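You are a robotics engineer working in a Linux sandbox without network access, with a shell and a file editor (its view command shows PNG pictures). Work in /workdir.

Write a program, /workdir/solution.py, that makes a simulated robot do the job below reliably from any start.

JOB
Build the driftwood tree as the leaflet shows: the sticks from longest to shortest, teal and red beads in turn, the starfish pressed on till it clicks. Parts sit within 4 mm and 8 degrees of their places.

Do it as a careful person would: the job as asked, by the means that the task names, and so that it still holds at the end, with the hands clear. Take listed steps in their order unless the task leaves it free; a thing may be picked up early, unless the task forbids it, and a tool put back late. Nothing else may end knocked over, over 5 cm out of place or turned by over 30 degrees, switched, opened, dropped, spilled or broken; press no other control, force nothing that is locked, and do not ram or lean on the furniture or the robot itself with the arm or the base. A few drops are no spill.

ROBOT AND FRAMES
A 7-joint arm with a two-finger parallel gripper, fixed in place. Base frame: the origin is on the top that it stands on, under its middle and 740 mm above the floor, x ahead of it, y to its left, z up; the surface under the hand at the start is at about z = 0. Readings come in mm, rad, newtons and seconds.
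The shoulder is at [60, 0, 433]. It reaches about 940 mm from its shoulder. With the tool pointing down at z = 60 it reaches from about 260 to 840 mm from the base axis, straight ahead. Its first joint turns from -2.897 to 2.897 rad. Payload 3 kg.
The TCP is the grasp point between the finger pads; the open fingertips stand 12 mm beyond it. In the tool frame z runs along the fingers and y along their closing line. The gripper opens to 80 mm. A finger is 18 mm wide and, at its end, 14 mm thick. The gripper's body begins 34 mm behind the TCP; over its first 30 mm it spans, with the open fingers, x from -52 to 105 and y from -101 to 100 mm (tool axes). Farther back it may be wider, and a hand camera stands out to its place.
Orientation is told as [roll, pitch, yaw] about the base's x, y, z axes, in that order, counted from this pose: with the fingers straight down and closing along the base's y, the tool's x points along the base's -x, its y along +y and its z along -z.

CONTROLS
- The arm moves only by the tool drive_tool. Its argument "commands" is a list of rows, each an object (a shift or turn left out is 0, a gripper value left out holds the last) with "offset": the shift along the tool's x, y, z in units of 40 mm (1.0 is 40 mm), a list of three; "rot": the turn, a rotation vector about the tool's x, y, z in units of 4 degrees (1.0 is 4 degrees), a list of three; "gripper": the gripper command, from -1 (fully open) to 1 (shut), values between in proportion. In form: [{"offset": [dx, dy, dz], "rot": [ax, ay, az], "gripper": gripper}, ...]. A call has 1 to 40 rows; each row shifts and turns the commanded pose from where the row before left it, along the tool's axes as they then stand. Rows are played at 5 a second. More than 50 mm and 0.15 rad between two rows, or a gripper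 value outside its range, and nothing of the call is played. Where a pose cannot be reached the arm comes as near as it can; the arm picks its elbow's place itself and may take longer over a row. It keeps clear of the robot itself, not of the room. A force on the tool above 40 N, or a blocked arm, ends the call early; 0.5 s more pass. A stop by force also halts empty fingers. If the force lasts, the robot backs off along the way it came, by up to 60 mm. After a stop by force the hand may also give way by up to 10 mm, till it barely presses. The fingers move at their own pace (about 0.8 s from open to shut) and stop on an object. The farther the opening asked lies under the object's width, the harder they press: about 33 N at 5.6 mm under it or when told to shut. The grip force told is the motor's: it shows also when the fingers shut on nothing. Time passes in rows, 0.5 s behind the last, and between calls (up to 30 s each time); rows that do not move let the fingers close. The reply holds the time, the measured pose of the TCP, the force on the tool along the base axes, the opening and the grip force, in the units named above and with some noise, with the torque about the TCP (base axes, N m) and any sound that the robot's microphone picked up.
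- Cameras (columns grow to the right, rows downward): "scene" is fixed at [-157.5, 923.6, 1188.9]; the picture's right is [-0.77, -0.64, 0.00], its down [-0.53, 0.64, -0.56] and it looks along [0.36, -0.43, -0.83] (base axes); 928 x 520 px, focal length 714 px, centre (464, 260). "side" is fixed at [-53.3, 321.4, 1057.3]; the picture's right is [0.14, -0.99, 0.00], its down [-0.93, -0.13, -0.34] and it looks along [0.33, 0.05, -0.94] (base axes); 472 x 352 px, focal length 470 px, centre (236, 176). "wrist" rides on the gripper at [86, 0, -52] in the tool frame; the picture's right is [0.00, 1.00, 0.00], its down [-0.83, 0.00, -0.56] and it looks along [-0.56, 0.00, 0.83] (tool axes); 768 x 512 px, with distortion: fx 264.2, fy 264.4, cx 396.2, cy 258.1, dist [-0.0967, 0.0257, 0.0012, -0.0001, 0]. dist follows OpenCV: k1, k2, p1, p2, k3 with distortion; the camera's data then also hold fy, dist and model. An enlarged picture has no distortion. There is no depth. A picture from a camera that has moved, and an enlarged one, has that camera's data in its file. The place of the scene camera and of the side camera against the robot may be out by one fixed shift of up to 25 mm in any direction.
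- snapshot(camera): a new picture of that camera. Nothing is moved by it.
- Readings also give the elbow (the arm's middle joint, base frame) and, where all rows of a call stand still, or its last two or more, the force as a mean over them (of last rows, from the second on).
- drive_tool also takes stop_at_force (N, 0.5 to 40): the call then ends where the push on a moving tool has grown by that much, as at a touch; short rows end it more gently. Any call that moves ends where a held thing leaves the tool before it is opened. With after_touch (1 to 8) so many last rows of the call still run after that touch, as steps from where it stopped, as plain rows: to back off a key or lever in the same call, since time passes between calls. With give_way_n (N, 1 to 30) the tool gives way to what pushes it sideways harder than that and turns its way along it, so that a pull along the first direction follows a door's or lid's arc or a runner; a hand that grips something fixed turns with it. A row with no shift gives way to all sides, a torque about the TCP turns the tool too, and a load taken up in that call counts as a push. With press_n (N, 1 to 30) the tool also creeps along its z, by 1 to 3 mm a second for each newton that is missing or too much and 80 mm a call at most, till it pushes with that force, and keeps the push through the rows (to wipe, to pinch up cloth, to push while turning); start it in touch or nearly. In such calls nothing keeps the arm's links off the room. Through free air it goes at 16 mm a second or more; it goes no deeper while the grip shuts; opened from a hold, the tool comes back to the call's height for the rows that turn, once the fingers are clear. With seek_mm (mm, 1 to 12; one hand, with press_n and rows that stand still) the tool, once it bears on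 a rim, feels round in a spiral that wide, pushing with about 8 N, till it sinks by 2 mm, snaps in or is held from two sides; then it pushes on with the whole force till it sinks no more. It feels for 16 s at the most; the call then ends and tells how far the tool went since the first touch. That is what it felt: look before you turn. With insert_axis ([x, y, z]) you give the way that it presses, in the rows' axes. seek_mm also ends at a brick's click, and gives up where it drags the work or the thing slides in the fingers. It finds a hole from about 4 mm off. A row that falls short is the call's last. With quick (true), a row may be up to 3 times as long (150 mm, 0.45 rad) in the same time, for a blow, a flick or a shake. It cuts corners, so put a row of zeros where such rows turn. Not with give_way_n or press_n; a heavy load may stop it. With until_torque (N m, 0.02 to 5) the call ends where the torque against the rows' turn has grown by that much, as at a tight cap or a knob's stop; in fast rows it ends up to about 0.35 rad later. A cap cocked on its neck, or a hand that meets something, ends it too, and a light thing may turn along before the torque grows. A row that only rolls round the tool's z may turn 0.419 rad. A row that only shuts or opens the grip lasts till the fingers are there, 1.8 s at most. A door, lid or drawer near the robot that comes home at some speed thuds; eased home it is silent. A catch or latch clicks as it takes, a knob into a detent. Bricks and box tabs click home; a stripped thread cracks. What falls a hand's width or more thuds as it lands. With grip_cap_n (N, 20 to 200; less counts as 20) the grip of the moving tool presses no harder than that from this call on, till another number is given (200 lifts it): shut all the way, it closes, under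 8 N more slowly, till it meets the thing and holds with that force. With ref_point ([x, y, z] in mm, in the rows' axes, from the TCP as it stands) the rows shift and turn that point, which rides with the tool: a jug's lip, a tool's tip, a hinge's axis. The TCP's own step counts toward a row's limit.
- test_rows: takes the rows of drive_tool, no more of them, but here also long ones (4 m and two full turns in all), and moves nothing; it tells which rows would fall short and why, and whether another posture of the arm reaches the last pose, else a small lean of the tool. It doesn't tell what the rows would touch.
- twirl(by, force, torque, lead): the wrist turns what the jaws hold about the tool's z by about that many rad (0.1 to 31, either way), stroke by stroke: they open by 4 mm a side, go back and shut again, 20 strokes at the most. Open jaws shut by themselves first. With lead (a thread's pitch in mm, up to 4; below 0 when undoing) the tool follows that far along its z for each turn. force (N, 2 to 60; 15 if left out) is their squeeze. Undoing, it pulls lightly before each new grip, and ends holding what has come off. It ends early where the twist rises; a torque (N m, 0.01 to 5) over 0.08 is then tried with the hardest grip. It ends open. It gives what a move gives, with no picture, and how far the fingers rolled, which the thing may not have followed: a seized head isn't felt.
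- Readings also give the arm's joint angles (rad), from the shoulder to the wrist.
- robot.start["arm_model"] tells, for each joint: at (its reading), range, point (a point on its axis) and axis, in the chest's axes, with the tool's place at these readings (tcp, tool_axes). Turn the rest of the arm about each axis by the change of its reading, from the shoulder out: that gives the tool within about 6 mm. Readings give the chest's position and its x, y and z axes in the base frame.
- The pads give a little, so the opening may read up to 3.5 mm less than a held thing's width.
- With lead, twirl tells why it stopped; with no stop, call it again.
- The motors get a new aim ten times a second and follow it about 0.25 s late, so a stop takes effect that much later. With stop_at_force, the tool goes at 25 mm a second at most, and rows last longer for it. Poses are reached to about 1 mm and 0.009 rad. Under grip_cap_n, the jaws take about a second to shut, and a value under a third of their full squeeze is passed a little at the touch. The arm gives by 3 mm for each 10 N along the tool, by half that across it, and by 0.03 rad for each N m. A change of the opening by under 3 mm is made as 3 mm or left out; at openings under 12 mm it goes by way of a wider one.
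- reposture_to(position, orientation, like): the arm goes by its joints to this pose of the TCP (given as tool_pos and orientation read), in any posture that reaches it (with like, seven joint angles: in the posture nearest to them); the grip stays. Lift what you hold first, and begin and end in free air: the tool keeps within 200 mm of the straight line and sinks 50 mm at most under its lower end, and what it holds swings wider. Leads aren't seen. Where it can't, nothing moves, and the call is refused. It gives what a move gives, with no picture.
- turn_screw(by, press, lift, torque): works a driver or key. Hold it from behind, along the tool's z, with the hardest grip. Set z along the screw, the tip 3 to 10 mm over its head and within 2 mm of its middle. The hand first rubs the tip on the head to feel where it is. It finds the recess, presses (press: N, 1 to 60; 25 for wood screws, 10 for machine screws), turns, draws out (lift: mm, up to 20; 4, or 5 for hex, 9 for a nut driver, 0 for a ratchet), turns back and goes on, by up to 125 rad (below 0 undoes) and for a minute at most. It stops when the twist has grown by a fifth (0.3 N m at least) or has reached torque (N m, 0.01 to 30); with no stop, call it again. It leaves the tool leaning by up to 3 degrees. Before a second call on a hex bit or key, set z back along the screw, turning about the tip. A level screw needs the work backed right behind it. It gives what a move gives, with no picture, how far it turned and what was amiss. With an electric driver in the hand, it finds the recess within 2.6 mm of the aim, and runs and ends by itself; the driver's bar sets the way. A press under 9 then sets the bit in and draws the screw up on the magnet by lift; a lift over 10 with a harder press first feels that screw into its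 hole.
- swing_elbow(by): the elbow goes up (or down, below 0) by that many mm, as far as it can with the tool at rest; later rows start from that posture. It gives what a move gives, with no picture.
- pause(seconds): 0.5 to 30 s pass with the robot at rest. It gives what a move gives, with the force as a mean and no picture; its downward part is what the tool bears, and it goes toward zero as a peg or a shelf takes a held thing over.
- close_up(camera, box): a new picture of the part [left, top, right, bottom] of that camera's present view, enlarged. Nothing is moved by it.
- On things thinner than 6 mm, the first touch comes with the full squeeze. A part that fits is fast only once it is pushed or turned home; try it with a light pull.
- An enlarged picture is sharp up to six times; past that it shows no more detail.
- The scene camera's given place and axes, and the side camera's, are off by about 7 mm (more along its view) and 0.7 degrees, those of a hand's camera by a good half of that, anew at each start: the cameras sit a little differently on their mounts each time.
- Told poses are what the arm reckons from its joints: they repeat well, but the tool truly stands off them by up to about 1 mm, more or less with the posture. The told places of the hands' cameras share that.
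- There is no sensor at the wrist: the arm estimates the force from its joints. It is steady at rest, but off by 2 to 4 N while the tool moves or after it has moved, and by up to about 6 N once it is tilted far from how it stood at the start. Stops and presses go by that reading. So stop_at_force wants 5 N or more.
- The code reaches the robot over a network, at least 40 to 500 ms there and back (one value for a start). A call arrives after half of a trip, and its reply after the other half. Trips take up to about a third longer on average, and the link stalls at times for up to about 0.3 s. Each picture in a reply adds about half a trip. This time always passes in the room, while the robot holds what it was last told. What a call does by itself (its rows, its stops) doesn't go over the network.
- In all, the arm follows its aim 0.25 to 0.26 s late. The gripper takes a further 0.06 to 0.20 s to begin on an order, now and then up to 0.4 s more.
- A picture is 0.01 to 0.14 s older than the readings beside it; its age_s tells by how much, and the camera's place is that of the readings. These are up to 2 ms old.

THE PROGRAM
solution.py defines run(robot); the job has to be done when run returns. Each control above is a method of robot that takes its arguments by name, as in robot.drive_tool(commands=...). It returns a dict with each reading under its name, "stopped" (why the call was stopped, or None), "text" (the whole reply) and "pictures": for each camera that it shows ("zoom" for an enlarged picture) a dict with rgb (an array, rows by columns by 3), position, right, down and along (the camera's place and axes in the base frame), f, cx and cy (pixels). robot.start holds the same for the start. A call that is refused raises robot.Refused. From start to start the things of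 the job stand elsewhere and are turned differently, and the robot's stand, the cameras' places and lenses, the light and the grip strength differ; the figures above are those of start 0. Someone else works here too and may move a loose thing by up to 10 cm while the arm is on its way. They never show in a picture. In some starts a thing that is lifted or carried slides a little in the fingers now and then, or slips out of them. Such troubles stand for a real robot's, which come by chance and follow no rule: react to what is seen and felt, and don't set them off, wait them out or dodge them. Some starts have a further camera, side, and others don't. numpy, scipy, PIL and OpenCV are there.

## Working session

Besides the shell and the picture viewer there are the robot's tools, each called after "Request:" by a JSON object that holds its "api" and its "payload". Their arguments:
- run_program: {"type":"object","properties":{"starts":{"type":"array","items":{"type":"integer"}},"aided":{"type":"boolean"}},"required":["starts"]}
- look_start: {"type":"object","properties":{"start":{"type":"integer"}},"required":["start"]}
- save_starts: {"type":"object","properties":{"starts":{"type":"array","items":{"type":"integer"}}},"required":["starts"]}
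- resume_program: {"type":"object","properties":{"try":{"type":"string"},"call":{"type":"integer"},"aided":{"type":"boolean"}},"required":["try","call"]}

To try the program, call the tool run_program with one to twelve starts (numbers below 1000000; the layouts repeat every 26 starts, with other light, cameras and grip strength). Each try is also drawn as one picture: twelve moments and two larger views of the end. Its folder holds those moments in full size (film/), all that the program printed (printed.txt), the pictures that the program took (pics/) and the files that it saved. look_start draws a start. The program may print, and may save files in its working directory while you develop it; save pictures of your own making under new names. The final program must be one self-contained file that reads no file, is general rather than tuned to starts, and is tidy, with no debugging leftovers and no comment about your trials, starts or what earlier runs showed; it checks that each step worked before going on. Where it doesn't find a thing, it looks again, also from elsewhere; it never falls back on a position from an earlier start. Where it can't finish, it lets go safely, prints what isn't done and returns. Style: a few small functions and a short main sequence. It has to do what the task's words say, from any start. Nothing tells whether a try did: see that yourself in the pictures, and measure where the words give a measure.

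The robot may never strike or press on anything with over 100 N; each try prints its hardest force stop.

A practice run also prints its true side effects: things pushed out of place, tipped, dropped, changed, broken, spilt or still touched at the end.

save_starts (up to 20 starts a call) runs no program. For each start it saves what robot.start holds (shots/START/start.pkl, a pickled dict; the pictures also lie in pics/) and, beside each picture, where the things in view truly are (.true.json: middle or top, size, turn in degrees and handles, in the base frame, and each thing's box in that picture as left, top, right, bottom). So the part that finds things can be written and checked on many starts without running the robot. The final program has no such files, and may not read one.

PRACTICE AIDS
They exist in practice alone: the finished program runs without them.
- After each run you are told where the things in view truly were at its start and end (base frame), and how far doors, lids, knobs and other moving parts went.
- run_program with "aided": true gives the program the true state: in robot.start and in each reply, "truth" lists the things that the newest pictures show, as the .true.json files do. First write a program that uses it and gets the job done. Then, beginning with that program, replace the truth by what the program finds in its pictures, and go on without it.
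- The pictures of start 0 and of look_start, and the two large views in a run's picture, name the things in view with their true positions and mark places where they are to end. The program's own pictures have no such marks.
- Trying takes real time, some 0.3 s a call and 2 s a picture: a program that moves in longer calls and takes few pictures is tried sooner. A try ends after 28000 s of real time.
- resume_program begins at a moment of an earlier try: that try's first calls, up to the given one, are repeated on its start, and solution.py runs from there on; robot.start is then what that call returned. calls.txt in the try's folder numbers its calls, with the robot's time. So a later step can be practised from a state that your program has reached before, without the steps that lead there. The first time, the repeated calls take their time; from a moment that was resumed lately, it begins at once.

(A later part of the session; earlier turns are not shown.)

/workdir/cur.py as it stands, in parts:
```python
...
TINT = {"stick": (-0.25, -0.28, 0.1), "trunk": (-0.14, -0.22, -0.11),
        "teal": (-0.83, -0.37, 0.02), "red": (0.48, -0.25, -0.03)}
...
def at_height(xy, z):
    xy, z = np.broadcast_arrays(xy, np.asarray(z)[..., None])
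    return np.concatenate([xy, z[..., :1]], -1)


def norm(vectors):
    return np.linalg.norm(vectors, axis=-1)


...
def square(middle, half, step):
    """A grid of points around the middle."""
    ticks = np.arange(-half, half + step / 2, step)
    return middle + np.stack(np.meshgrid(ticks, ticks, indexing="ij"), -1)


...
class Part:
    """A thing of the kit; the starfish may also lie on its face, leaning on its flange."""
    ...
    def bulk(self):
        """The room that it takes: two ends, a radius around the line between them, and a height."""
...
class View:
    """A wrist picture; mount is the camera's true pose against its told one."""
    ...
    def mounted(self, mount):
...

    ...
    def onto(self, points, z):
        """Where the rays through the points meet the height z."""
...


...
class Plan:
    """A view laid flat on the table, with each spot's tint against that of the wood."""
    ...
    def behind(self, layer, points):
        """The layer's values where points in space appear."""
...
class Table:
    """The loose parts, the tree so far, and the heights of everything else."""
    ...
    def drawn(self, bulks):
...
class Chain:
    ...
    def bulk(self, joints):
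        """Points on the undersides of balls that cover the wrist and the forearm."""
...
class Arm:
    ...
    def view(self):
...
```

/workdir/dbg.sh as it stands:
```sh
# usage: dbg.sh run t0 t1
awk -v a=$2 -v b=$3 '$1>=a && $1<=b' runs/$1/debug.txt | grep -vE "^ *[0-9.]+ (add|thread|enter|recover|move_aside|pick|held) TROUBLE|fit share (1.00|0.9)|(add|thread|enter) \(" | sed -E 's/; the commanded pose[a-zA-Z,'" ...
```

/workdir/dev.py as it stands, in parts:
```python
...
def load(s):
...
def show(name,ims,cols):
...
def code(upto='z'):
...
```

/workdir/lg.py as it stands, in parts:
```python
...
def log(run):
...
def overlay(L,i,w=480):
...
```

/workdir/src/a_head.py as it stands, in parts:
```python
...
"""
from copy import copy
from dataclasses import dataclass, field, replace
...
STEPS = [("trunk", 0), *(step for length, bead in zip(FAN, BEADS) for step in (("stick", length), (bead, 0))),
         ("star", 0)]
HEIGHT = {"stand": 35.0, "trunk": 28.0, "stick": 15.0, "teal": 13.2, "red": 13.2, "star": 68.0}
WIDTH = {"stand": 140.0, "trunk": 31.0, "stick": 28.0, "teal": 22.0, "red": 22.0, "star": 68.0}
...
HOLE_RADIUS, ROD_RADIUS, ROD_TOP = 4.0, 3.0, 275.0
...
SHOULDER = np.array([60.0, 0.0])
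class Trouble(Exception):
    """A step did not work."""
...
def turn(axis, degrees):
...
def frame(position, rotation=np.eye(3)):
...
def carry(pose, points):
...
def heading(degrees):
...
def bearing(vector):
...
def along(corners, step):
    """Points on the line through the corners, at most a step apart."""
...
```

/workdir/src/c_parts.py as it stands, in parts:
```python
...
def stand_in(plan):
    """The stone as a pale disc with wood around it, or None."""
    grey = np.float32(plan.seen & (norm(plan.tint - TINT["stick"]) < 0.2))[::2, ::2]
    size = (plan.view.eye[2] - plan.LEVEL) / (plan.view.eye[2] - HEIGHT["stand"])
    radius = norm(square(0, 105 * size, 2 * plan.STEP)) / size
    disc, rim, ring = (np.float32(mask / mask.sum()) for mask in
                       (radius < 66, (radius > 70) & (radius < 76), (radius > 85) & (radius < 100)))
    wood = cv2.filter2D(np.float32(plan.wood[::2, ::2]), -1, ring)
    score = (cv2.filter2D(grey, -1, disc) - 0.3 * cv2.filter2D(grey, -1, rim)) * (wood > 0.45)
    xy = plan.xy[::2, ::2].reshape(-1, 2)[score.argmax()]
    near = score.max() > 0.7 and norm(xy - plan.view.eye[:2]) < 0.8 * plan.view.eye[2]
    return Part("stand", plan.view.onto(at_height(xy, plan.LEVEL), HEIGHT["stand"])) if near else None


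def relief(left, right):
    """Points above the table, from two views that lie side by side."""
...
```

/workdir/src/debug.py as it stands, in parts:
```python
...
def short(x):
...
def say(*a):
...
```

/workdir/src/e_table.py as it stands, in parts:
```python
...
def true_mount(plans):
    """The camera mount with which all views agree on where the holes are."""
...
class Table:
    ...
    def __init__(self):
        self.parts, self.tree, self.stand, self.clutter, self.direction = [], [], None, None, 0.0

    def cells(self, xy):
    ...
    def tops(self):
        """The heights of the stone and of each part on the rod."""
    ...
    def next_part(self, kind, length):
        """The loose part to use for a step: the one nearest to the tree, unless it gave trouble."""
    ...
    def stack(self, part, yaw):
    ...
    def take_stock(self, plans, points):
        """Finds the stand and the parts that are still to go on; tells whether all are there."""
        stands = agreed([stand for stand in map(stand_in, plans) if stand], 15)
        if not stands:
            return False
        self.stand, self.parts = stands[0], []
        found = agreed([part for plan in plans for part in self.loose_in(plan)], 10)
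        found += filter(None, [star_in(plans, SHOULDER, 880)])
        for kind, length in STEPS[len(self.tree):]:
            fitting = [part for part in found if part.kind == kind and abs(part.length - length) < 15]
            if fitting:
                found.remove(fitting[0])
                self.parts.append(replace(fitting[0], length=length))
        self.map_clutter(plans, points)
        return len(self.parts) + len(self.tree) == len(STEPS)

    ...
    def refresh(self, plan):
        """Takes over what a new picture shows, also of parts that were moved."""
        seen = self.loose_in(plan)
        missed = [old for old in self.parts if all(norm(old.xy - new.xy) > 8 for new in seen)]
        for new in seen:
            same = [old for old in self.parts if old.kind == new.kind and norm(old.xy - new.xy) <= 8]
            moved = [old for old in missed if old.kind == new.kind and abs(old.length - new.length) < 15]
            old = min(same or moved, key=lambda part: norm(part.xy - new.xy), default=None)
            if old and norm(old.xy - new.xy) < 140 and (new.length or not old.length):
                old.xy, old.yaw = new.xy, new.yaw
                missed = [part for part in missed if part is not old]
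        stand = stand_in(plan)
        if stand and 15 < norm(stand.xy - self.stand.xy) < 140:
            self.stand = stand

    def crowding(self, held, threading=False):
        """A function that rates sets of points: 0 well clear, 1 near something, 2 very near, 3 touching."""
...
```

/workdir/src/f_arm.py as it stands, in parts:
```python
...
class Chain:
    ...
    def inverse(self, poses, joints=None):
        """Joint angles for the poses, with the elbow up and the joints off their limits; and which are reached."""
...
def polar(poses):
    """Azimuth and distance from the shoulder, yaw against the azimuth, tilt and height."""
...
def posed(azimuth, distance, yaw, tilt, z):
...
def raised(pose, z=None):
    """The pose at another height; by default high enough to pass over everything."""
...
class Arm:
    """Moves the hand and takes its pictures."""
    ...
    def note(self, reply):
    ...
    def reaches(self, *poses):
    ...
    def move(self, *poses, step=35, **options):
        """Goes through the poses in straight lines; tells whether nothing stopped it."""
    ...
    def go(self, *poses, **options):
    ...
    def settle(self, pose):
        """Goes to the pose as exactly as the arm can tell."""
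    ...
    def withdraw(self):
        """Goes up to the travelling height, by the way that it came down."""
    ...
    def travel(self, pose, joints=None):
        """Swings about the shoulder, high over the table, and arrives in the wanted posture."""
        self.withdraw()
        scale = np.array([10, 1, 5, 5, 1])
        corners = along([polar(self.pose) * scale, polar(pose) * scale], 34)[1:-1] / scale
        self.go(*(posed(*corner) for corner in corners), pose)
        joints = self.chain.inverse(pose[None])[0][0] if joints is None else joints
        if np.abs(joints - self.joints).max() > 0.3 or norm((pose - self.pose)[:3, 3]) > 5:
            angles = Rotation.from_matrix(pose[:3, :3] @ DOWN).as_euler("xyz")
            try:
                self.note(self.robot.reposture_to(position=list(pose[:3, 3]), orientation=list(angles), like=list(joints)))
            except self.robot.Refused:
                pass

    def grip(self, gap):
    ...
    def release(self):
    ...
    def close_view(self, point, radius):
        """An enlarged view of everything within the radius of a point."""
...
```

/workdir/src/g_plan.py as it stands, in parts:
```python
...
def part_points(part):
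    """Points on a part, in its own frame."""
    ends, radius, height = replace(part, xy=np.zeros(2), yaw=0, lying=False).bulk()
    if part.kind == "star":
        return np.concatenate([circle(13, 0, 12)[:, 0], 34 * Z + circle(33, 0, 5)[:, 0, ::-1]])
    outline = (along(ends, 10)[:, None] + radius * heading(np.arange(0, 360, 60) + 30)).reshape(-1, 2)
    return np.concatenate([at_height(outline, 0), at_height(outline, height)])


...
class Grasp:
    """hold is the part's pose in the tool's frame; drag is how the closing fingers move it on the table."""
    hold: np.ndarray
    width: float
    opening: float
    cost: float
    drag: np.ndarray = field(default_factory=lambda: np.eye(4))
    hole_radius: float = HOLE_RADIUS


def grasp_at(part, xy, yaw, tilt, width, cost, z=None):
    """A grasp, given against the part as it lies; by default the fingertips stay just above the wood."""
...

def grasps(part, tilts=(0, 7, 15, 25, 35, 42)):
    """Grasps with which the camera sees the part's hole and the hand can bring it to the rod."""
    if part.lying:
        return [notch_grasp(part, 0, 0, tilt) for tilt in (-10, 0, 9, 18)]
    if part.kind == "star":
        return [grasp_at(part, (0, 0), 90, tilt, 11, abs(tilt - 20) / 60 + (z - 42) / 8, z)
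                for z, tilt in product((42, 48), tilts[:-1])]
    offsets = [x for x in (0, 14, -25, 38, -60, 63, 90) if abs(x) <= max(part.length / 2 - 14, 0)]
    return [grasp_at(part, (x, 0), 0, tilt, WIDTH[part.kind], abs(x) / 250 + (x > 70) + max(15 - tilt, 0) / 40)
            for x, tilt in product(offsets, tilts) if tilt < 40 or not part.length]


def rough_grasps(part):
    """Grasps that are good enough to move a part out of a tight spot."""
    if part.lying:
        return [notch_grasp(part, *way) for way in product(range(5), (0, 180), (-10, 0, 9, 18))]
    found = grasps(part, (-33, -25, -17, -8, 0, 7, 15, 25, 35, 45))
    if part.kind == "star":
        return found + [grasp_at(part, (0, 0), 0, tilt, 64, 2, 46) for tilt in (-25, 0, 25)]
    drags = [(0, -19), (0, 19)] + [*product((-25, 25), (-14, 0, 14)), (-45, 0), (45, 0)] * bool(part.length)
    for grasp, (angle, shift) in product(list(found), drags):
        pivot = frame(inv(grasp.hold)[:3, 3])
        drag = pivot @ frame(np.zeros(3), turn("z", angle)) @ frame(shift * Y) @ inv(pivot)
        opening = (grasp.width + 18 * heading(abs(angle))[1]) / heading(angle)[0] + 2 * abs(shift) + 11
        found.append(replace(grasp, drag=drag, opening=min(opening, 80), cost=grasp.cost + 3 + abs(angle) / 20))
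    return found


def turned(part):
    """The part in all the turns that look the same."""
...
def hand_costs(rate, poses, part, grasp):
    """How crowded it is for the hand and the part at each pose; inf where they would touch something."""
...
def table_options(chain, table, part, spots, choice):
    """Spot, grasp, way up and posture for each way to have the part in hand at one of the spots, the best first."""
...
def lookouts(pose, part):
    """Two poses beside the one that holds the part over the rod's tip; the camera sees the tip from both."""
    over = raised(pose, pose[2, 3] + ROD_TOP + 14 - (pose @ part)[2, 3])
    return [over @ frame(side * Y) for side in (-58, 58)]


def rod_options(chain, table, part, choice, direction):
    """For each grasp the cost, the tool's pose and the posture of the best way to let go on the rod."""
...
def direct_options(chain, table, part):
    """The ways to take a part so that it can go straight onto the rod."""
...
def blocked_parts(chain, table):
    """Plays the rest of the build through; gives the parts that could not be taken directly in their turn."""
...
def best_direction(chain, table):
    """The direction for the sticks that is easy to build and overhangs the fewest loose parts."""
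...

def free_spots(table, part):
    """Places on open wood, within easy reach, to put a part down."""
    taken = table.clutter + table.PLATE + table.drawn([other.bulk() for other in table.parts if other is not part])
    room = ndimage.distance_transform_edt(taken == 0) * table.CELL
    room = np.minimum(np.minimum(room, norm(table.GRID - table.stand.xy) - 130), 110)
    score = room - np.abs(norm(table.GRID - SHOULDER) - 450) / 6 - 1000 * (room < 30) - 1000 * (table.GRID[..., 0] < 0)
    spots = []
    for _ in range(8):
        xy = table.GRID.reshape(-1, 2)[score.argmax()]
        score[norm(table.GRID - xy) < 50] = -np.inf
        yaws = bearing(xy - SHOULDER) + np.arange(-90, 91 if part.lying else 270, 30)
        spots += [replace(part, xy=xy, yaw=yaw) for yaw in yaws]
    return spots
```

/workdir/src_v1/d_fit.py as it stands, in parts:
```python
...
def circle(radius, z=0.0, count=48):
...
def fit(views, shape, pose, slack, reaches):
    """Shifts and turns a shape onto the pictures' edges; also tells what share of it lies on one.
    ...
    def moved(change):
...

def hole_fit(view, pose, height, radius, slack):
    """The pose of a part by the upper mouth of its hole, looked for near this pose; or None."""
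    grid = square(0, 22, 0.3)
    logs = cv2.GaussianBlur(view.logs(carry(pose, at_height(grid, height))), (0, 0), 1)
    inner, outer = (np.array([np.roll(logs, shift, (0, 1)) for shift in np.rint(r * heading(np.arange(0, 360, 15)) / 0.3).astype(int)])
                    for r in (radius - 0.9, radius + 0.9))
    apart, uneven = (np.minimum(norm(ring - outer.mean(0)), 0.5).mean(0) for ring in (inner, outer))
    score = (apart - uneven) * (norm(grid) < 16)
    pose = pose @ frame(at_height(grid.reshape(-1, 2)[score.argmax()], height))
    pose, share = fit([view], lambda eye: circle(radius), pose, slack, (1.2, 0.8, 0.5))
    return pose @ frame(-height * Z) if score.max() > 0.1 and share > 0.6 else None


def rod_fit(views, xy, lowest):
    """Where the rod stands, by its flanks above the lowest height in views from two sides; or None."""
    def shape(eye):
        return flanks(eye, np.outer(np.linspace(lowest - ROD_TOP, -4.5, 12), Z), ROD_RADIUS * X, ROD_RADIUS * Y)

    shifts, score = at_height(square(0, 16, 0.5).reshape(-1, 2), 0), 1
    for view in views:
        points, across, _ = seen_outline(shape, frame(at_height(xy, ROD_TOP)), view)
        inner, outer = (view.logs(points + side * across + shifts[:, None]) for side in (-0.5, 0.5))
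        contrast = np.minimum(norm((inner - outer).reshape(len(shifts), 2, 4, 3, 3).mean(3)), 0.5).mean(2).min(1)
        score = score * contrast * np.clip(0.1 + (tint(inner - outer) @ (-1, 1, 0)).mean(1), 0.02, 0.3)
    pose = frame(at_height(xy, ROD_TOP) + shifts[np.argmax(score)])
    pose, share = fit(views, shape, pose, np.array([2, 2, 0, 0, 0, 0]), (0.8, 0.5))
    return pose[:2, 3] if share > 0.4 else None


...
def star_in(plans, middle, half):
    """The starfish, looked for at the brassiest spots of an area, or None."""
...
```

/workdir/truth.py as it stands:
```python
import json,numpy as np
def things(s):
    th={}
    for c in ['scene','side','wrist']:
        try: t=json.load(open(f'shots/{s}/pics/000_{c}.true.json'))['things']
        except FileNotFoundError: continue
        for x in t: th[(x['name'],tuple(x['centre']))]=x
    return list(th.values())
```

```bash
cd /workdir && python3 - <<'E'
import lg,dev,cv2,numpy as np
L=lg.log('013_start0')
a=cv2.imread('runs/013_start0/film/11_826s.png')[...,::-1]
print(a.shape)
b=lg.overlay(L,89,780)
T=L['tables'][-1]; cl=np.float32(T[2])
im=cv2.applyColorMap(np.uint8(np.clip(cl,0,255)),cv2.COLORMAP_JET)[...,::-1].copy()
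C=dev.code(); t=C.Table()
h=t.drawn([C.Part(**p).bulk() for p in T[0]]+[C.Part(**T[1]).bulk()]); im[h>0]=255
im=im[200:650,450:900][::-1,::-1]
im=cv2.resize(im,(520,520),interpolation=cv2.INTER_NEAREST)
dev.show('a',[np.hstack([b,im])],1)
E
```

```text
(400, 640, 3)
```

View /workdir/view/a.png

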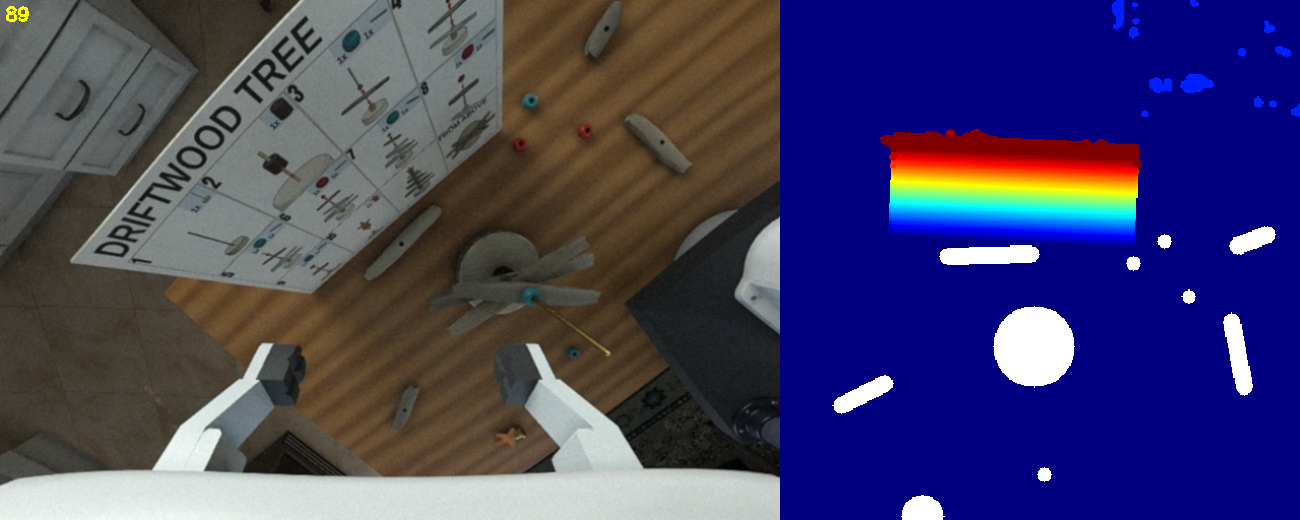

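```bash
cd /workdir && for s in 3 5 6; do echo == $s; sh dbg.sh 013_start$s 0 2000 150 | grep -E -B3 -A2 "TROUBLE|LOST" | grep -v "fit share" | cut -c1-140 | head -42; done
```

```text
== 3
  783.4 first_reachable () -> (<stick168 [323.  514.1] -179>, <grasp at [63.   0.  16.8] rv [ 0. 35.  0.] w 28.0 r 4.00>, (<pose [260.  513.
  788.3 measured <stick168 [323.8 514.6] -179> [v 73]
  798.5    joints [-0.37 -0.08  0.36 -0.05 -0.39  0.25  0.18]
  801.6 TROUBLE the fingers did not close on the stick
  807.6 recover () -> None [v 73]
  814.6 look_at (<stick168 [327.2 514.4] -179>) -> None [v 74]
  819.4 first_reachable () -> (<stick168 [327.2 514.4] -179>, <grasp at [63.   0.  16.8] rv [ 0. 35.  0.] w 28.0 r 4.00>, (<pose [264.3 513.
  824.1 measured <stick168 [327.8 514.7] -179> [v 75]
  830.9    joints [-0.37 -0.09  0.37 -0.05 -0.39  0.25  0.18]
  834.0 TROUBLE the fingers did not close on the stick
  840.3 recover () -> None [v 75]
  928.0 star_in () -> <star [569.   1.] 90 lying> [v 89]
--
  980.5 first_reachable () -> (<stick168 [345.5 515. ] -178>, <grasp at [63.   0.  15.7] rv [ 0. 15.  0.] w 28.0 r 4.00>, (<pose [281.8 531.
  984.8 measured <stick168 [345.8 514.9] -178> [v 92]
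  994.8    joints [-0.13 -0.01  0.1  -0.03 -0.27  0.05  0.19]
  998.0 TROUBLE the fingers did not close on the stick
 1004.1 recover () -> None [v 92]
 1010.2 look_at (<stick168 [346.8 534.1] -178>) -> None [v 93]
 1013.8 first_reachable () -> (<stick168 [346.8 534.1] -178>, <grasp at [63.   0.  15.7] rv [ 0. 15.  0.] w 28.0 r 4.00>, (<pose [283.8 531.
 1018.6 measured <stick168 [346.8 534.3] -178> [v 94]
 1029.3    joints [-0.14 -0.01  0.11 -0.03 -0.29  0.06  0.21]
 1032.4 TROUBLE the fingers did not close on the stick
 1038.4 recover () -> None [v 94]
== 5
  355.2 first_reachable () -> (<teal [517.9 223.2] 30>, <grasp at [ 0.   0.  16.7] rv [ 0. 42.  0.] w 22.0 r 4.00>, (<pose [517.9 223.2  16.
  359.4 measured <teal [517.5 222.8] 30> [v 33]
  367.7    reply stopped in row 1: touch[517.7, 223.1, 27.7] [-2.0, 3.8, 0.5] 35.4 []
  367.7 TROUBLE the fingers met something above the teal
  373.3 recover () -> None [v 33]
  377.4 look_at (<teal [275.3 -29.4] 0>) -> None [v 34]
--
  563.9 first_reachable () -> (<stick198 [669.3 354.2] 116>, <grasp at [63.   0.  16.8] rv [ 0. 35.  0.] w 28.0 r 4.00>, (<pose [641.4 410.7
  568.1 measured <stick198 [669.4 354.3] 116> [v 56]
  576.6    joints [-0.06 -0.    0.11 -0.01 -0.12  0.03  0.04]
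  579.1 TROUBLE the fingers did not close on the stick
  584.7 recover () -> None [v 56]
  592.0 look_at (<stick198 [670.7 347.9] 114>) -> None [v 57]
--
  734.5 held <grasp at [-58.6  -0.4  13.4] rv [ 0.  -0.4  0.3] w 21.2 r 4.10> [v 73]
  738.2 rod_fit () -> None [v 75]
  738.2 TROUBLE the rod is not where it was seen
  750.8 first_reachable () -> (<stick168 [ 60. 450.] 90>, <grasp at [-59.4   0.1  13.2] rv [ 0.  -0.4  0.3] w 21.2 r 4.10>, (<pose [ 59.9 39
  759.0    reply None thud, thud [60.2, 390.3, 12.4] [-1.7, 0.1, -1.7] 40.9 []
--
  776.7 first_reachable () -> (<stick168 [ 60. 450.] 90>, <grasp at [63.   0.  16.8] rv [ 0. 35.  0.] w 28.0 r 4.00>, (<pose [ 60.  513.   1
  780.8 measured None [v 77]
  780.8 TROUBLE the stick is not where it was seen
  785.9 recover () -> None [v 77]
  868.9 star_in () -> <star [404. 416.] 50> [v 91]
== 6
  489.4 measured <stick198 [434.8 -45.4] 84> [v 62]
  496.7    joints [-0.11 -0.01  0.09 -0.01 -0.08  0.06  0.05]
  499.4    reply stopped in row 7: the held thing left the tool[441.4, 18.0, 137.3] [1.1, -1.1, -4.1] 0.0 []
  499.4 TROUBLE the arm was stopped: stopped in row 7: the held thing left the tool
  501.0 LOST <stick198 [434.3 -44.1] 84> <pose [441.6  18.3 137.1] [81. 35.]>
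  504.8 recover () -> None [v 62]
  509.5 look_at (<stick198 [444.4 -28.2] 80>) -> None [v 63]
--
  646.0 first_reachable () -> (<stick168 [199.8 -94.7] 319>, <grasp at [63.   0.  16.8] rv [ 0. 35.  0.] w 28.0 r 4.00>, (<pose [ 247.4 -136
  649.6 measured <stick168 [199.7 -93.8] 319> [v 82]
  657.1    joints [ 0.07  0.   -0.04 -0.    0.09  0.01 -0.07]
  659.4 TROUBLE the fingers did not close on the stick
  665.1 recover () -> None [v 82]
  673.0 look_at (<stick168 [189.4 -84.9] 139>) -> None [v 83]
  678.8 first_reachable () -> (<stick168 [189.4 -84.9] 319>, <grasp at [63.   0.  16.8] rv [ 0. 35.  0.] w 28.0 r 4.00>, (<pose [ 237.2 -125
  682.5 measured <stick168 [189.  -84.5] 319> [v 84]
  689.9    joints [ 0.05 -0.   -0.03 -0.    0.08  0.01 -0.06]
  692.3 TROUBLE the fingers did not close on the stick
  698.1 recover () -> None [v 84]
  779.4 star_in () -> <star [ 395.7 -779.5] 110 lying> [v 98]
--
  918.2 first_reachable () -> (<stick168 [176.  -75.1] 320>, <grasp at [63.   0.  16.8] rv [ 0. 35.  0.] w 28.0 r 4.00>, (<pose [ 224.3 -115
  921.5 measured <stick168 [175.9 -75.3] 320> [v 112]
  929.2    joints [ 0.07  0.   -0.03 -0.    0.11  0.01 -0.08]
  931.4 TROUBLE the fingers did not close on the stick
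  937.3 recover () -> None [v 112]
  946.0 look_at (<stick168 [171.9 -75.5] 140>) -> None [v 113]
--
  952.6 first_reachable () -> (<stick168 [172.3 -74.8] 320>, <grasp at [63.   0.  16.8] rv [ 0. 35.  0.] w 28.0 r 4.00>, (<pose [ 232.6 -101
  956.2 measured <stick168 [171.8 -74.9] 320> [v 115]
  961.4    joints [ 0.02  0.   -0.01 -0.    0.04  0.   -0.03]
  964.2 TROUBLE the fingers did not close on the stick
  970.2 recover () -> None [v 115]
```

```bash
cd /workdir && python3 - <<'E'
import dev,lg,numpy as np,cv2
cv2.setNumThreads(2)
C=dev.code()
def variants(plan):
    grey = np.float32(plan.seen & (C.norm(plan.tint - C.TINT["stick"]) < 0.2))[::2, ::2]
    size = (plan.view.eye[2] - plan.LEVEL) / (plan.view.eye[2] - 35)
    radius = C.norm(C.square(0, 105 * size, 3)) / size
    m=lambda a,b:np.float32(((radius>=a)&(radius<b))/((radius>=a)&(radius<b)).sum())
    W=np.float32(plan.wood[::2, ::2]); F=lambda im,k:cv2.filter2D(im,-1,k)
    wood=F(W,m(85,100))>0.45
    out=[]
    for sc in (F(grey,m(0,66))-.3*F(grey,m(70,76)), F(grey,m(50,66))-F(grey,m(70,78)), F(W,m(78,88))-F(W,m(0,68))*2+F(grey,m(50,66))-F(grey,m(70,78))):
        sc=sc*wood; xy=plan.grid()[::2,::2].reshape(-1,2)[sc.argmax()]
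        out.append((plan.view.onto(C.at_height(xy,14),35),sc.max()))
    return out
import re
for run in ('013_start2','013_start0','013_start6'):
    L=lg.log(run); txt=open(f'runs/{run}/debug.txt').read()
    true=np.array(eval(re.findall(r'rod_fit \(\) -> \[ *([-\d.]+) +([-\d.]+) *\]',txt)[0].__repr__()),float)
    for i in [int(v) for v in re.findall(r'sits \(\).*view (\d+)',txt)][::2]:
        p=C.Plan(lg.view(C,L,i)); print(run,i,' | '.join(f'{C.norm(xy-true):5.1f} {s:.2f}' for xy,s in variants(p)))
E
```

```text
013_start2 22   1.7 0.86 |   1.7 0.87 |   1.7 1.74
013_start2 36   1.0 0.87 |   1.0 0.79 |   1.0 1.64
013_start2 50   1.2 0.81 |   1.2 0.63 |   1.2 1.38
013_start2 64   2.1 0.79 |   2.1 0.56 |   2.1 1.20
013_start2 81   1.0 0.81 |   1.0 0.63 |   1.0 1.28
013_start2 95   2.6 0.79 |   2.6 0.62 |   2.6 1.27
013_start2 109   0.5 0.75 |   0.5 0.60 |   0.5 1.25
013_start2 123   3.6 0.73 |   3.6 0.60 |   3.6 1.25
013_start0 24   2.2 0.93 |   2.2 0.96 |   2.2 1.91
013_start0 40   1.3 0.90 |   1.3 0.82 |   1.3 1.70
013_start0 56   1.6 0.86 |   1.6 0.73 |   1.6 1.50
013_start0 70   1.2 0.81 |   1.2 0.61 |   1.2 1.27
013_start6 32   0.7 0.93 |   0.7 0.97 |   0.7 1.93
013_start6 46   0.4 0.91 |   0.4 0.86 |   0.4 1.74
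013_start6 60   0.4 0.85 |   0.4 0.75 |   0.4 1.52
013_start6 80   1.0 0.81 |   1.0 0.61 |   1.0 1.26
```

```bash
cd /workdir && python3 - <<'E'
def sub(f,a,b,n=1):
    s=open(f).read(); assert s.count(a)>=1,(f,a); open(f,'w').write(s.replace(a,b) if n==0 else s.replace(a,b,n))
sub('src/c_parts.py','score.max() > 0.7 and','score.max() > 0.67 and')
sub('src/d_fit.py','def hole_fit(view, pose, height, radius, slack):','def hole_fit(view, pose, height, slack):')
sub('src/d_fit.py','''    inner, outer = (np.array([np.roll(logs, shift, (0, 1)) for shift in np.rint(r * heading(np.arange(0, 360, 15)) / 0.3).astype(int)])
                    for r in (radius - 0.9, radius + 0.9))
''','''    rings = np.rint(np.multiply.outer(HOLE_RADIUS + np.array([-0.9, 0.9]), heading(np.arange(0, 360, 15))) / 0.3)
    inner, outer = (np.array([np.roll(logs, shift, (0, 1)) for shift in ring]) for ring in rings.astype(int))
''')
sub('src/d_fit.py','lambda eye: circle(radius)','lambda eye: circle(HOLE_RADIUS)')
sub('src/d_fit.py','if share > 0.4 else None','if share > 0.55 else None')
f='src/e_table.py'
sub(f,'''        self.parts, self.tree, self.stand, self.clutter, self.direction = [], [], None, None, 0.0
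''','''        self.parts, self.tree, self.stand, self.direction = [], [], None, 0.0
        self.clutter, self.proven = None, np.zeros(self.PLATE.shape, np.uint8)
''')
sub(f,'''        if not stands:
            return False
        self.stand, self.parts = stands[0], []
''','''        if stands and not (self.stand and norm(stands[0].xy - self.stand.xy) < 25):
            self.stand = stands[0]
        if not self.stand:
            return False
        known, self.parts = self.parts, []
''')
sub(f,'''                self.parts.append(replace(fitting[0], length=length))
''','''                failures = sum(old.failures for old in known if norm(old.xy - fitting[0].xy) < 10)
                self.parts.append(replace(fitting[0], length=length, failures=failures))
        corners = np.stack(self.cells(np.array([part.xy for part in [self.stand, *self.parts]]))[::-1], 1)
        cv2.fillConvexPoly(self.proven, cv2.convexHull(np.int32(corners)), 1)
''')
sub(f,'''        """Takes over what a new picture shows, also of parts that were moved."""''','''        """Takes over what a new picture shows, also of things that were moved; gives the parts that it shows."""''')
sub(f,'''        if stand and 15 < norm(stand.xy - self.stand.xy) < 140:
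            self.stand = stand
''','''        if stand and 25 < norm(stand.xy - self.stand.xy) < 140:
            self.stand.xy = stand.xy
        return [part for part in self.parts if part not in missed]

    def room(self, part):
        """How good each cell is for laying the part down: far from the rest, surely on the table, within reach."""
        taken = self.clutter + self.PLATE + self.drawn([other.bulk() for other in self.parts if other is not part])
        room, outside = (ndimage.distance_transform_edt(cells == 0) * self.CELL for cells in (taken, self.proven))
        room = np.minimum(np.minimum(room, norm(self.GRID - self.stand.xy) - 130), 110)
        return room - outside / 2 - np.abs(norm(self.GRID - SHOULDER) - 450) / 6 - 1000 * (room < 30)
''')
f='src/f_arm.py'
sub(f,'.max() > 0.3 or','.max() > 0.12 or')
f='src/g_plan.py'
sub(f,'''    outline = (along(ends, 10)[:, None] + radius * heading''','''    outline = (along(ends, 10)[:, None] + (radius - 5) * heading''')
sub(f,'''    hole_radius: float = HOLE_RADIUS
''','')
sub(f,'''def grasps(part, tilts=(0, 7, 15, 25, 35, 42)):''','''def grasps(part, tilts=(0, 7, 15, 25, 35, 42), from_end=45):''')
sub(f,'''    offsets = [x for x in (0, 14, -25, 38, -60, 63, 90) if abs(x) <= max(part.length / 2 - 14, 0)]
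    return [grasp_at(part, (x, 0), 0, tilt, WIDTH[part.kind], abs(x) / 250 + (x > 70) + max(15 - tilt, 0) / 40)
            for x, tilt in product(offsets, tilts) if tilt < 40 or not part.length]
''','''    offsets = [x for x in (0, 14, -25, 38, -60, 63, 90) if abs(x) <= max(part.length / 2 - from_end, 0)]
    return [grasp_at(part, (x, 0), 0, tilt, WIDTH[part.kind], abs(x) / 250 + (x > 70) + max(15 - tilt - x / 3, 0) / 25)
            for x, tilt in product(offsets, tilts) if tilt < 40 or not part.length]
''')
sub(f,'(-33, -25, -17, -8, 0, 7, 15, 25, 35, 45))','(-33, -25, -17, -8, 0, 7, 15, 25, 35, 45), 30)')
sub(f,'''    return [over @ frame(side * Y) for side in (-58, 58)]''','''    side = np.clip(0.55 * norm((part - View.LENS)[:3, 3]), 58, 95)
    return [over @ frame(side * Y), over @ frame(-side * Y)]''')
s=open(f).read(); s=s[:s.index('def free_spots')]+'''def free_spots(table, part):
    """Places on open wood, within easy reach, to put a part down."""
    room, spots = table.room(part), []
    for _ in range(8):
        xy = table.GRID.reshape(-1, 2)[room.argmax()]
        room[norm(table.GRID - xy) < 50] = -np.inf
        yaws = bearing(xy - SHOULDER) + np.arange(-90, 91 if part.lying else 270, 30)
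        spots += [replace(part, xy=xy, yaw=yaw) for yaw in yaws]
    return spots


def slide_options(chain, table, part):
    """Like table_options, for shut fingertips that press on the part and slide it to the spot."""
    rate, room, height = table.crowding(part), table.room(part), part.bulk()[2]
    middle = (33, 0) if part.lying else (0, 0)
    presses = [grasp_at(part, middle, yaw, tilt, 0, abs(tilt) / 20, height + heading(tilt) @ (12, 9))
               for yaw, tilt in product(range(0, 360, 15), (0, 12, 25))]
    goals = part.xy + np.multiply.outer((40, 80, 130, 190), heading(part.yaw + np.arange(0, 360, 15))).reshape(-1, 2)
    for goal in goals[np.argsort(-room[table.cells(goals)])]:
        track = np.array([replace(part, xy=xy).pose() for xy in along([part.xy, goal], 15)])
        if rate(carry(track, part_points(part))).max() < 3:
            choice = [replace(press, cost=press.cost + hand_costs(rate, track @ inv(press.hold), part, press).max())
                      for press in presses]
            for spot, press, *_ in islice(table_options(chain, table, part, [replace(part, xy=goal)], choice), 3):
                yield from ((spot, *option[1:]) for option in table_options(chain, table, part, [part], [press]))

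'''
open(f,'w').write(s)
E
cat > src/h_main.py <<'E'

# ---------------------------------------------------------------- looking

def survey(arm, table):
    """Looks over the whole table, from other places too if something is missing; tells whether all is there."""
    pairs = []
    arm.grip(80)
    for distance, first in ((470, -99), (600, -82), (370, -82)):
        azimuths = np.arange(first, 100, 33) * (1 if polar(arm.pose)[0] < 0 else -1)
        for azimuth, yaw in zip(azimuths, (90, -90) * 4):
            arm.travel(posed(azimuth, distance, yaw, 22, 410))
            left = arm.view()
            arm.go(arm.pose @ frame(40 * Y))
            pairs.append((left, arm.view()))
        if not table.stand:
            arm.mount = true_mount(Plan(view.mounted(np.eye(4))) for pair in pairs for view in pair)
        pairs = [[view.mounted(arm.mount) for view in pair] for pair in pairs]
        points = np.concatenate([relief(*pair) for pair in pairs])
        if table.take_stock([Plan(view) for pair in pairs for view in pair], points):
            return True
    return False


def plan_over(arm, xy, aside=0):
    """A picture of a place from above."""
    azimuth, distance = bearing(xy - SHOULDER), np.clip(norm(xy - SHOULDER), 350, 660)
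    arm.travel(posed(azimuth + aside, distance, 90 if polar(arm.pose)[2] > -20 else -90, 22, 365))
    return Plan(arm.view())


def look_at(arm, table, part):
    """Looks at a part and its surroundings; tells whether the part is seen."""
    plan = plan_over(arm, part.xy)
    seen = table.refresh(plan)
    star = part.kind == "star" and star_in([plan], part.xy, 150)
    if star:
        part.xy, part.yaw, part.lying = star.xy, star.yaw, star.lying
    return bool(star) or part in seen


def measured(arm, spot):
    """The spot of a part on the table as a close view shows it, or None if the part is not there."""
    pose, height = spot.pose(), HEIGHT[spot.kind]
    if spot.kind == "star":
        view = arm.close_view(carry(pose, 30 * Z)[0], 50)
        pose, share = fit([view], star_outline, pose, np.array([4, 4, 0.3, 3, 3, 6]), (4, 2, 1))
        return replace(spot, xy=pose[:2, 3], yaw=bearing(pose[:2, 2 if spot.lying else 0])) if share > 0.4 else None
    view = arm.close_view(at_height(spot.xy, height), 22)
    pose = hole_fit(view, pose, height, np.array([5, 5, 10, 0, 0, 0]))
    if pose is None or abs(pose[2, 3]) > 0.12 * (view.eye[2] - height):
        return None
    say("   height %.1f of %.0f" % (pose[2, 3], view.eye[2] - height))
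    return replace(spot, xy=view.onto(carry(pose, height * Z)[0], height))


def held(arm):
    """The grasp as a close view shows it now."""
    part, grasp = arm.load
    meant, height = arm.pose @ grasp.hold, HEIGHT[part.kind]
    if part.kind == "star":
        view = arm.close_view(carry(meant, 20 * Z)[0], 42)
        pose, share = fit([view], star_outline, meant, np.array([3, 3, 3, 4, 4, 4]), (4, 2, 1, 0.6))
        fast = share > 0.18
    else:
        pose = hole_fit(arm.close_view(carry(meant, height * Z)[0], 20), meant, height, np.array([3, 3, 2, 0, 0, 0]))
        fast = pose is not None and norm((pose - meant)[:3, 3]) < 3 + part.failures + abs(grasp.hold[0, 3]) / 20
    if not fast or arm.gap < grasp.width - 5:
        raise Trouble(f"the {part.kind} has slipped")
    return replace(grasp, hold=inv(arm.pose) @ pose)


def find_rod(arm, table, pose):
    """Measures the rod's tip from both sides of the held part; if it is not there, looks for the stone first."""
    for _ in range(2):
        pose = frame(at_height(table.stand.xy - (pose @ arm.load[1].hold)[:2, 3], 0)) @ pose
        views = []
        arm.travel(raised(pose), arm.joints)
        for lookout in lookouts(pose, held(arm).hold):
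            arm.go(lookout)
            views.append(arm.close_view(at_height(table.stand.xy, ROD_TOP - 10), 28))
        xy = rod_fit(views, table.stand.xy, max(table.tops()[-1] + 4, 245))
        if xy is not None:
            table.stand.xy = xy
            return
        table.stand = stand_in(plan_over(arm, table.stand.xy, 8)) or table.stand
    raise Trouble("the rod is not where it was seen")


def sits(arm, table):
    """Whether the newest part is seen around the rod, on top of the others."""
    plan = plan_over(arm, table.stand.xy, 8)
    tints = plan.behind(plan.tint, at_height(table.stand.xy + 7 * heading(np.arange(0, 360, 20)), table.tops()[-1]))
    return table.tree[-1].kind == min(TINT, key=lambda kind: np.median(norm(tints - TINT[kind])))


# ---------------------------------------------------------------- handling

def first_reachable(arm, options):
    """Goes over the first option whose way down the robot itself also accepts."""
    for spot, grasp, way, joints in islice(options, 8):
        arm.travel(way[-1], joints)
        if arm.reaches(*way[::-1]):
            return spot, grasp, way
    return None


def touch_down(arm, pose):
    """Feels down toward a pose and a little beyond; tells whether the hand came to rest near it."""
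    free = arm.move(raised(pose, pose[2, 3] + 3), stop_at_force=7)
    free = free and arm.move(raised(pose, pose[2, 3] - 6), step=1, stop_at_force=6)
    return not free and arm.pose[2, 3] < pose[2, 3] + 8


def pick(arm, part, options):
    """Takes the part and lifts it; tells whether there was a way to."""
    chosen = first_reachable(arm, options)
    if not chosen:
        return False
    spot, grasp, way = chosen
    arm.grip(grasp.opening)
    arm.way_out = way[1:]
    arm.go(way[3], *([way[2] + 0.4 * (way[3] - way[2])] if part.kind == "star" else way[2:0:-1]))
    seen = measured(arm, spot)
    if not seen or norm(seen.xy - spot.xy) > 7:
        raise Trouble(f"the {part.kind} is not where it was seen")
    way[:2] = [seen.pose() @ inv(spot.pose()) @ pose for pose in way[:2]]
    arm.way_out = way[1:]
    arm.go(*way[2:0:-1] if part.kind == "star" else way[1:2])
    arm.settle(way[1])
    if not arm.move(way[0], stop_at_force=8) and arm.pose[2, 3] > way[0][2, 3] + 2.5:
        raise Trouble(f"the fingers met something above the {part.kind}")
    hold = inv(arm.pose) @ seen.pose() @ grasp.drag
    say("   joints", np.round(arm.joints - arm.chain.inverse(arm.pose[None])[0][0], 2))
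    arm.grip(0)
    if not -10 < arm.gap - grasp.width < 4:
        arm.grip(grasp.opening)
        raise Trouble(f"the fingers did not close on the {part.kind}")
    arm.load = part, replace(grasp, hold=hold, width=arm.gap, opening=grasp.width + 13, drag=np.eye(4))
    arm.withdraw()
    return True


def put_down(arm, table):
    """Lays the held part on open wood, or else back where it was."""
    part, grasp = arm.load
    for last in False, False, False, True:
        spots = [replace(part)] if last else free_spots(table, part)
        chosen = first_reachable(arm, table_options(arm.chain, table, part, spots, [grasp]))
        if chosen:
            spot, _, way = chosen
            arm.way_out = way[1:]
            arm.go(*way[3:0:-1])
            if touch_down(arm, way[0]):
                arm.release()
                part.xy, part.yaw = spot.xy, spot.yaw
                return arm.withdraw()
            table.clutter[norm(table.GRID - spot.xy) < 60] += table.OFF_TABLE
    raise Trouble(f"there is no room to put the {part.kind} down")


def slide_out(arm, table, part):
    """Slides a part that the hand does not fit around toward open wood."""
    chosen = first_reachable(arm, slide_options(arm.chain, table, part))
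    if not chosen:
        raise Trouble(f"the hand cannot get at the {part.kind}")
    spot, _, way = chosen
    arm.grip(0)
    arm.way_out = way[1:]
    arm.go(*way[3:0:-1])
    if not touch_down(arm, way[0]):
        raise Trouble(f"the {part.kind} is not where it was seen")
    arm.way_out, start = [], arm.pose
    goal = frame(at_height(spot.xy - part.xy, 0)) @ start
    arm.move(goal, step=5, press_n=5, insert_axis=list(-start[2, :3]))
    part.xy = part.xy + (arm.pose - start)[:2, 3]
    arm.withdraw()


def enter(arm, table, yaw):
    """Feels the held part's hole onto the rod's tip; gives the grasp that did it."""
    for nudge in (0, 0), *(2 * heading(np.arange(45, 360, 90))):
        grasp = held(arm)
        over = frame(at_height(table.stand.xy + nudge, ROD_TOP + 4), turn("z", yaw)) @ inv(grasp.hold)
        arm.go(raised(over, over[2, 3] + 8))
        arm.settle(over)
        free = arm.move(raised(over, over[2, 3] - 13), step=2.5, stop_at_force=7)
        if free or (arm.pose @ grasp.hold)[2, 3] < ROD_TOP - 6:
            return held(arm) if abs(grasp.hold[0, 3]) > 20 else grasp
        arm.go(raised(arm.pose, over[2, 3] + 8))
    raise Trouble(f"the {arm.load[0].kind} does not go onto the rod")


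def press_home(arm, seat):
    """Pushes the starfish down until it clicks."""
    arm.move(raised(arm.pose, seat), step=1, stop_at_force=6)
    z = arm.pose[2, 3]
    while not any(sound in str(arm.reply.get("heard")) for sound in ("snap", "click")):
        z -= 0.6
        if z < seat - 10 or arm.reply["wrist_force"][2] > 31:
            raise Trouble("the starfish does not click")
        arm.go(raised(arm.pose, z))
        say("   press", arm.reply["tool_pos"], arm.reply["wrist_force"], arm.reply["torque"], z, seat)


def thread(arm, table):
    """Puts the held part on the rod and lowers it as far as the hand can follow."""
    part, grasp = arm.load
    (cost, pose, joints), = rod_options(arm.chain, table, part, [grasp], table.direction)
    if not np.isfinite(cost):
        raise Trouble(f"the hand cannot bring the {part.kind} to the rod")
    goal = pose @ grasp.hold
    arm.travel(raised(pose), joints)
    find_rod(arm, table, pose)
    grasp = enter(arm, table, bearing(goal[:2, 0]))
    z = arm.pose[2, 3] + goal[2, 3] - (arm.pose @ grasp.hold)[2, 3]
    if part.kind == "star":
        press_home(arm, z)
    else:
        arm.move(raised(arm.pose, z), stop_at_force=12)
    table.stack(part, bearing((arm.pose @ grasp.hold)[:2, 0]))
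    arm.release()
    if part.kind == "star":
        arm.grip(80)
        arm.go(arm.pose @ frame(-45 * Z))
    arm.withdraw()


# ---------------------------------------------------------------- the job

def move_aside(arm, table, part):
    """Moves a part from a tight spot to open wood."""
    part.moves += 1
    look_at(arm, table, part)
    if pick(arm, part, table_options(arm.chain, table, part, turned(part), rough_grasps(part))):
        put_down(arm, table)
    else:
        slide_out(arm, table, part)


def add(arm, table, part):
    """One try at putting a part on the tree; first moves aside what a stick could put out of reach."""
    for other in list(blocked_parts(arm.chain, table)) if part.kind == "stick" else []:
        if other is not part and other.moves < 3:
            return move_aside(arm, table, other)
    look_at(arm, table, part)
    if not pick(arm, part, direct_options(arm.chain, table, part)):
        part.failures += part.moves > 1
        return move_aside(arm, table, part)
    thread(arm, table)
    if part.kind != "star" and not sits(arm, table):
        top = table.tree.pop()
        if not survey(arm, table):
            table.stack(top, top.yaw)


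def recover(arm, table, part):
    """Gets the hand up and empty, and finds out where the part now is."""
    arm.note(arm.robot.pause(seconds=1))
    part, grasp = arm.load or (part, None)
    if grasp and arm.gap < grasp.width - 5:
        part.xy = (arm.pose @ grasp.hold)[:2, 3]
        say("LOST", short(part), short(arm.pose))
        arm.release()
    arm.withdraw()
    if arm.load:
        put_down(arm, table)
    part.failures += 1
    if part in table.parts and not (look_at(arm, table, part) and part.failures % 3):
        survey(arm, table)


def build(arm, table):
    """Adds the parts in their order, as long as there is progress."""
    if not survey(arm, table) and not table.stand:
        raise Trouble("the stand is not to be seen")
    table.direction = best_direction(arm.chain, table)
    tries = Counter()
    while len(table.tree) < len(STEPS):
        step = STEPS[len(table.tree)]
        tries[len(table.tree)] += 1
        part = table.next_part(*step) or (survey(arm, table), table.next_part(*step))[1]
        if not part or tries[len(table.tree)] > 14:
            raise Trouble(f"the next {step[0]} " + ("will not go on" if part else "is not to be seen"))
        try:
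            add(arm, table, part)
        except (Trouble, arm.robot.Refused) as trouble:
            print(f"Trying again: {trouble}.")
            recover(arm, table, part)


def run(robot):
    arm, table = Arm(robot), Table()
    try:
        build(arm, table)
        plan_over(arm, table.stand.xy, 20)
        print("The tree is built.")
    except (Trouble, robot.Refused) as trouble:
        missing = ", ".join(f"{kind} {length or ''}".strip() for kind, length in STEPS[len(table.tree):])
        print(f"Stopped: {trouble}. Not on the tree: {missing}.")
E
sed -i 's/^from copy import copy/from collections import Counter\nfrom copy import copy/' src/a_head.py
python3 - <<'E'
import pickle
d=pickle.load(open('/workdir/shots/0/start.pkl','rb')); print(d.keys())
import json,glob
print(open(glob.glob('/workdir/shots/0/pics/*wrist.true.json')[0]).read()[:900])
E
```

```text
dict_keys(['stopped', 'text', 'clock', 'tool_pos', 'orientation', 'wrist_force', 'torque', 'finger_gap', 'grip_force', 'joint angles', 'elbow', 'chest position', 'chest axes', 'pictures', 'arm_model'])
{"time_s": 0.0, "things": [{"name": "stone tree stand", "centre": [310.0, 330.0, 137.0], "size": [140.0, 140.0, 274.0], "yaw": -90.0, "tilt": 0, "foot_top_z": [0.0, 275.0], "box": [619, -27, 826, 82]}, {"name": "trunk piece", "centre": [200.0, 174.0, 14.0], "size": [31.0, 31.0, 28.0], "yaw": 134.0, "tilt": 0, "foot_top_z": [0.0, 28.0]}, {"name": "driftwood stick", "centre": [225.0, 441.0, 8.0], "size": [258.0, 29.0, 15.0], "yaw": 6.0, "tilt": 0, "foot_top_z": [0.0, 15.0]}, {"name": "teal bead", "centre": [482.0, 114.0, 7.0], "size": [22.0, 22.0, 13.0], "yaw": 163.0, "tilt": 0, "foot_top_z": [0.0, 13.0], "box": [445, 161, 463, 180]}, {"name": "driftwood stick", "centre": [221.0, 90.0, 8.0], "size": [228.0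, 28.0, 15.0], "yaw": 2.0, "tilt": 0, "foot_top_z": [0.0, 15.0], "box": [435, -4, 458, 21]}, {"name": "red bead", "centre": [386.0, 72.0, 7.0], "size": [22.0, 22.0, 13.0], "yaw": 54.0, "t
```

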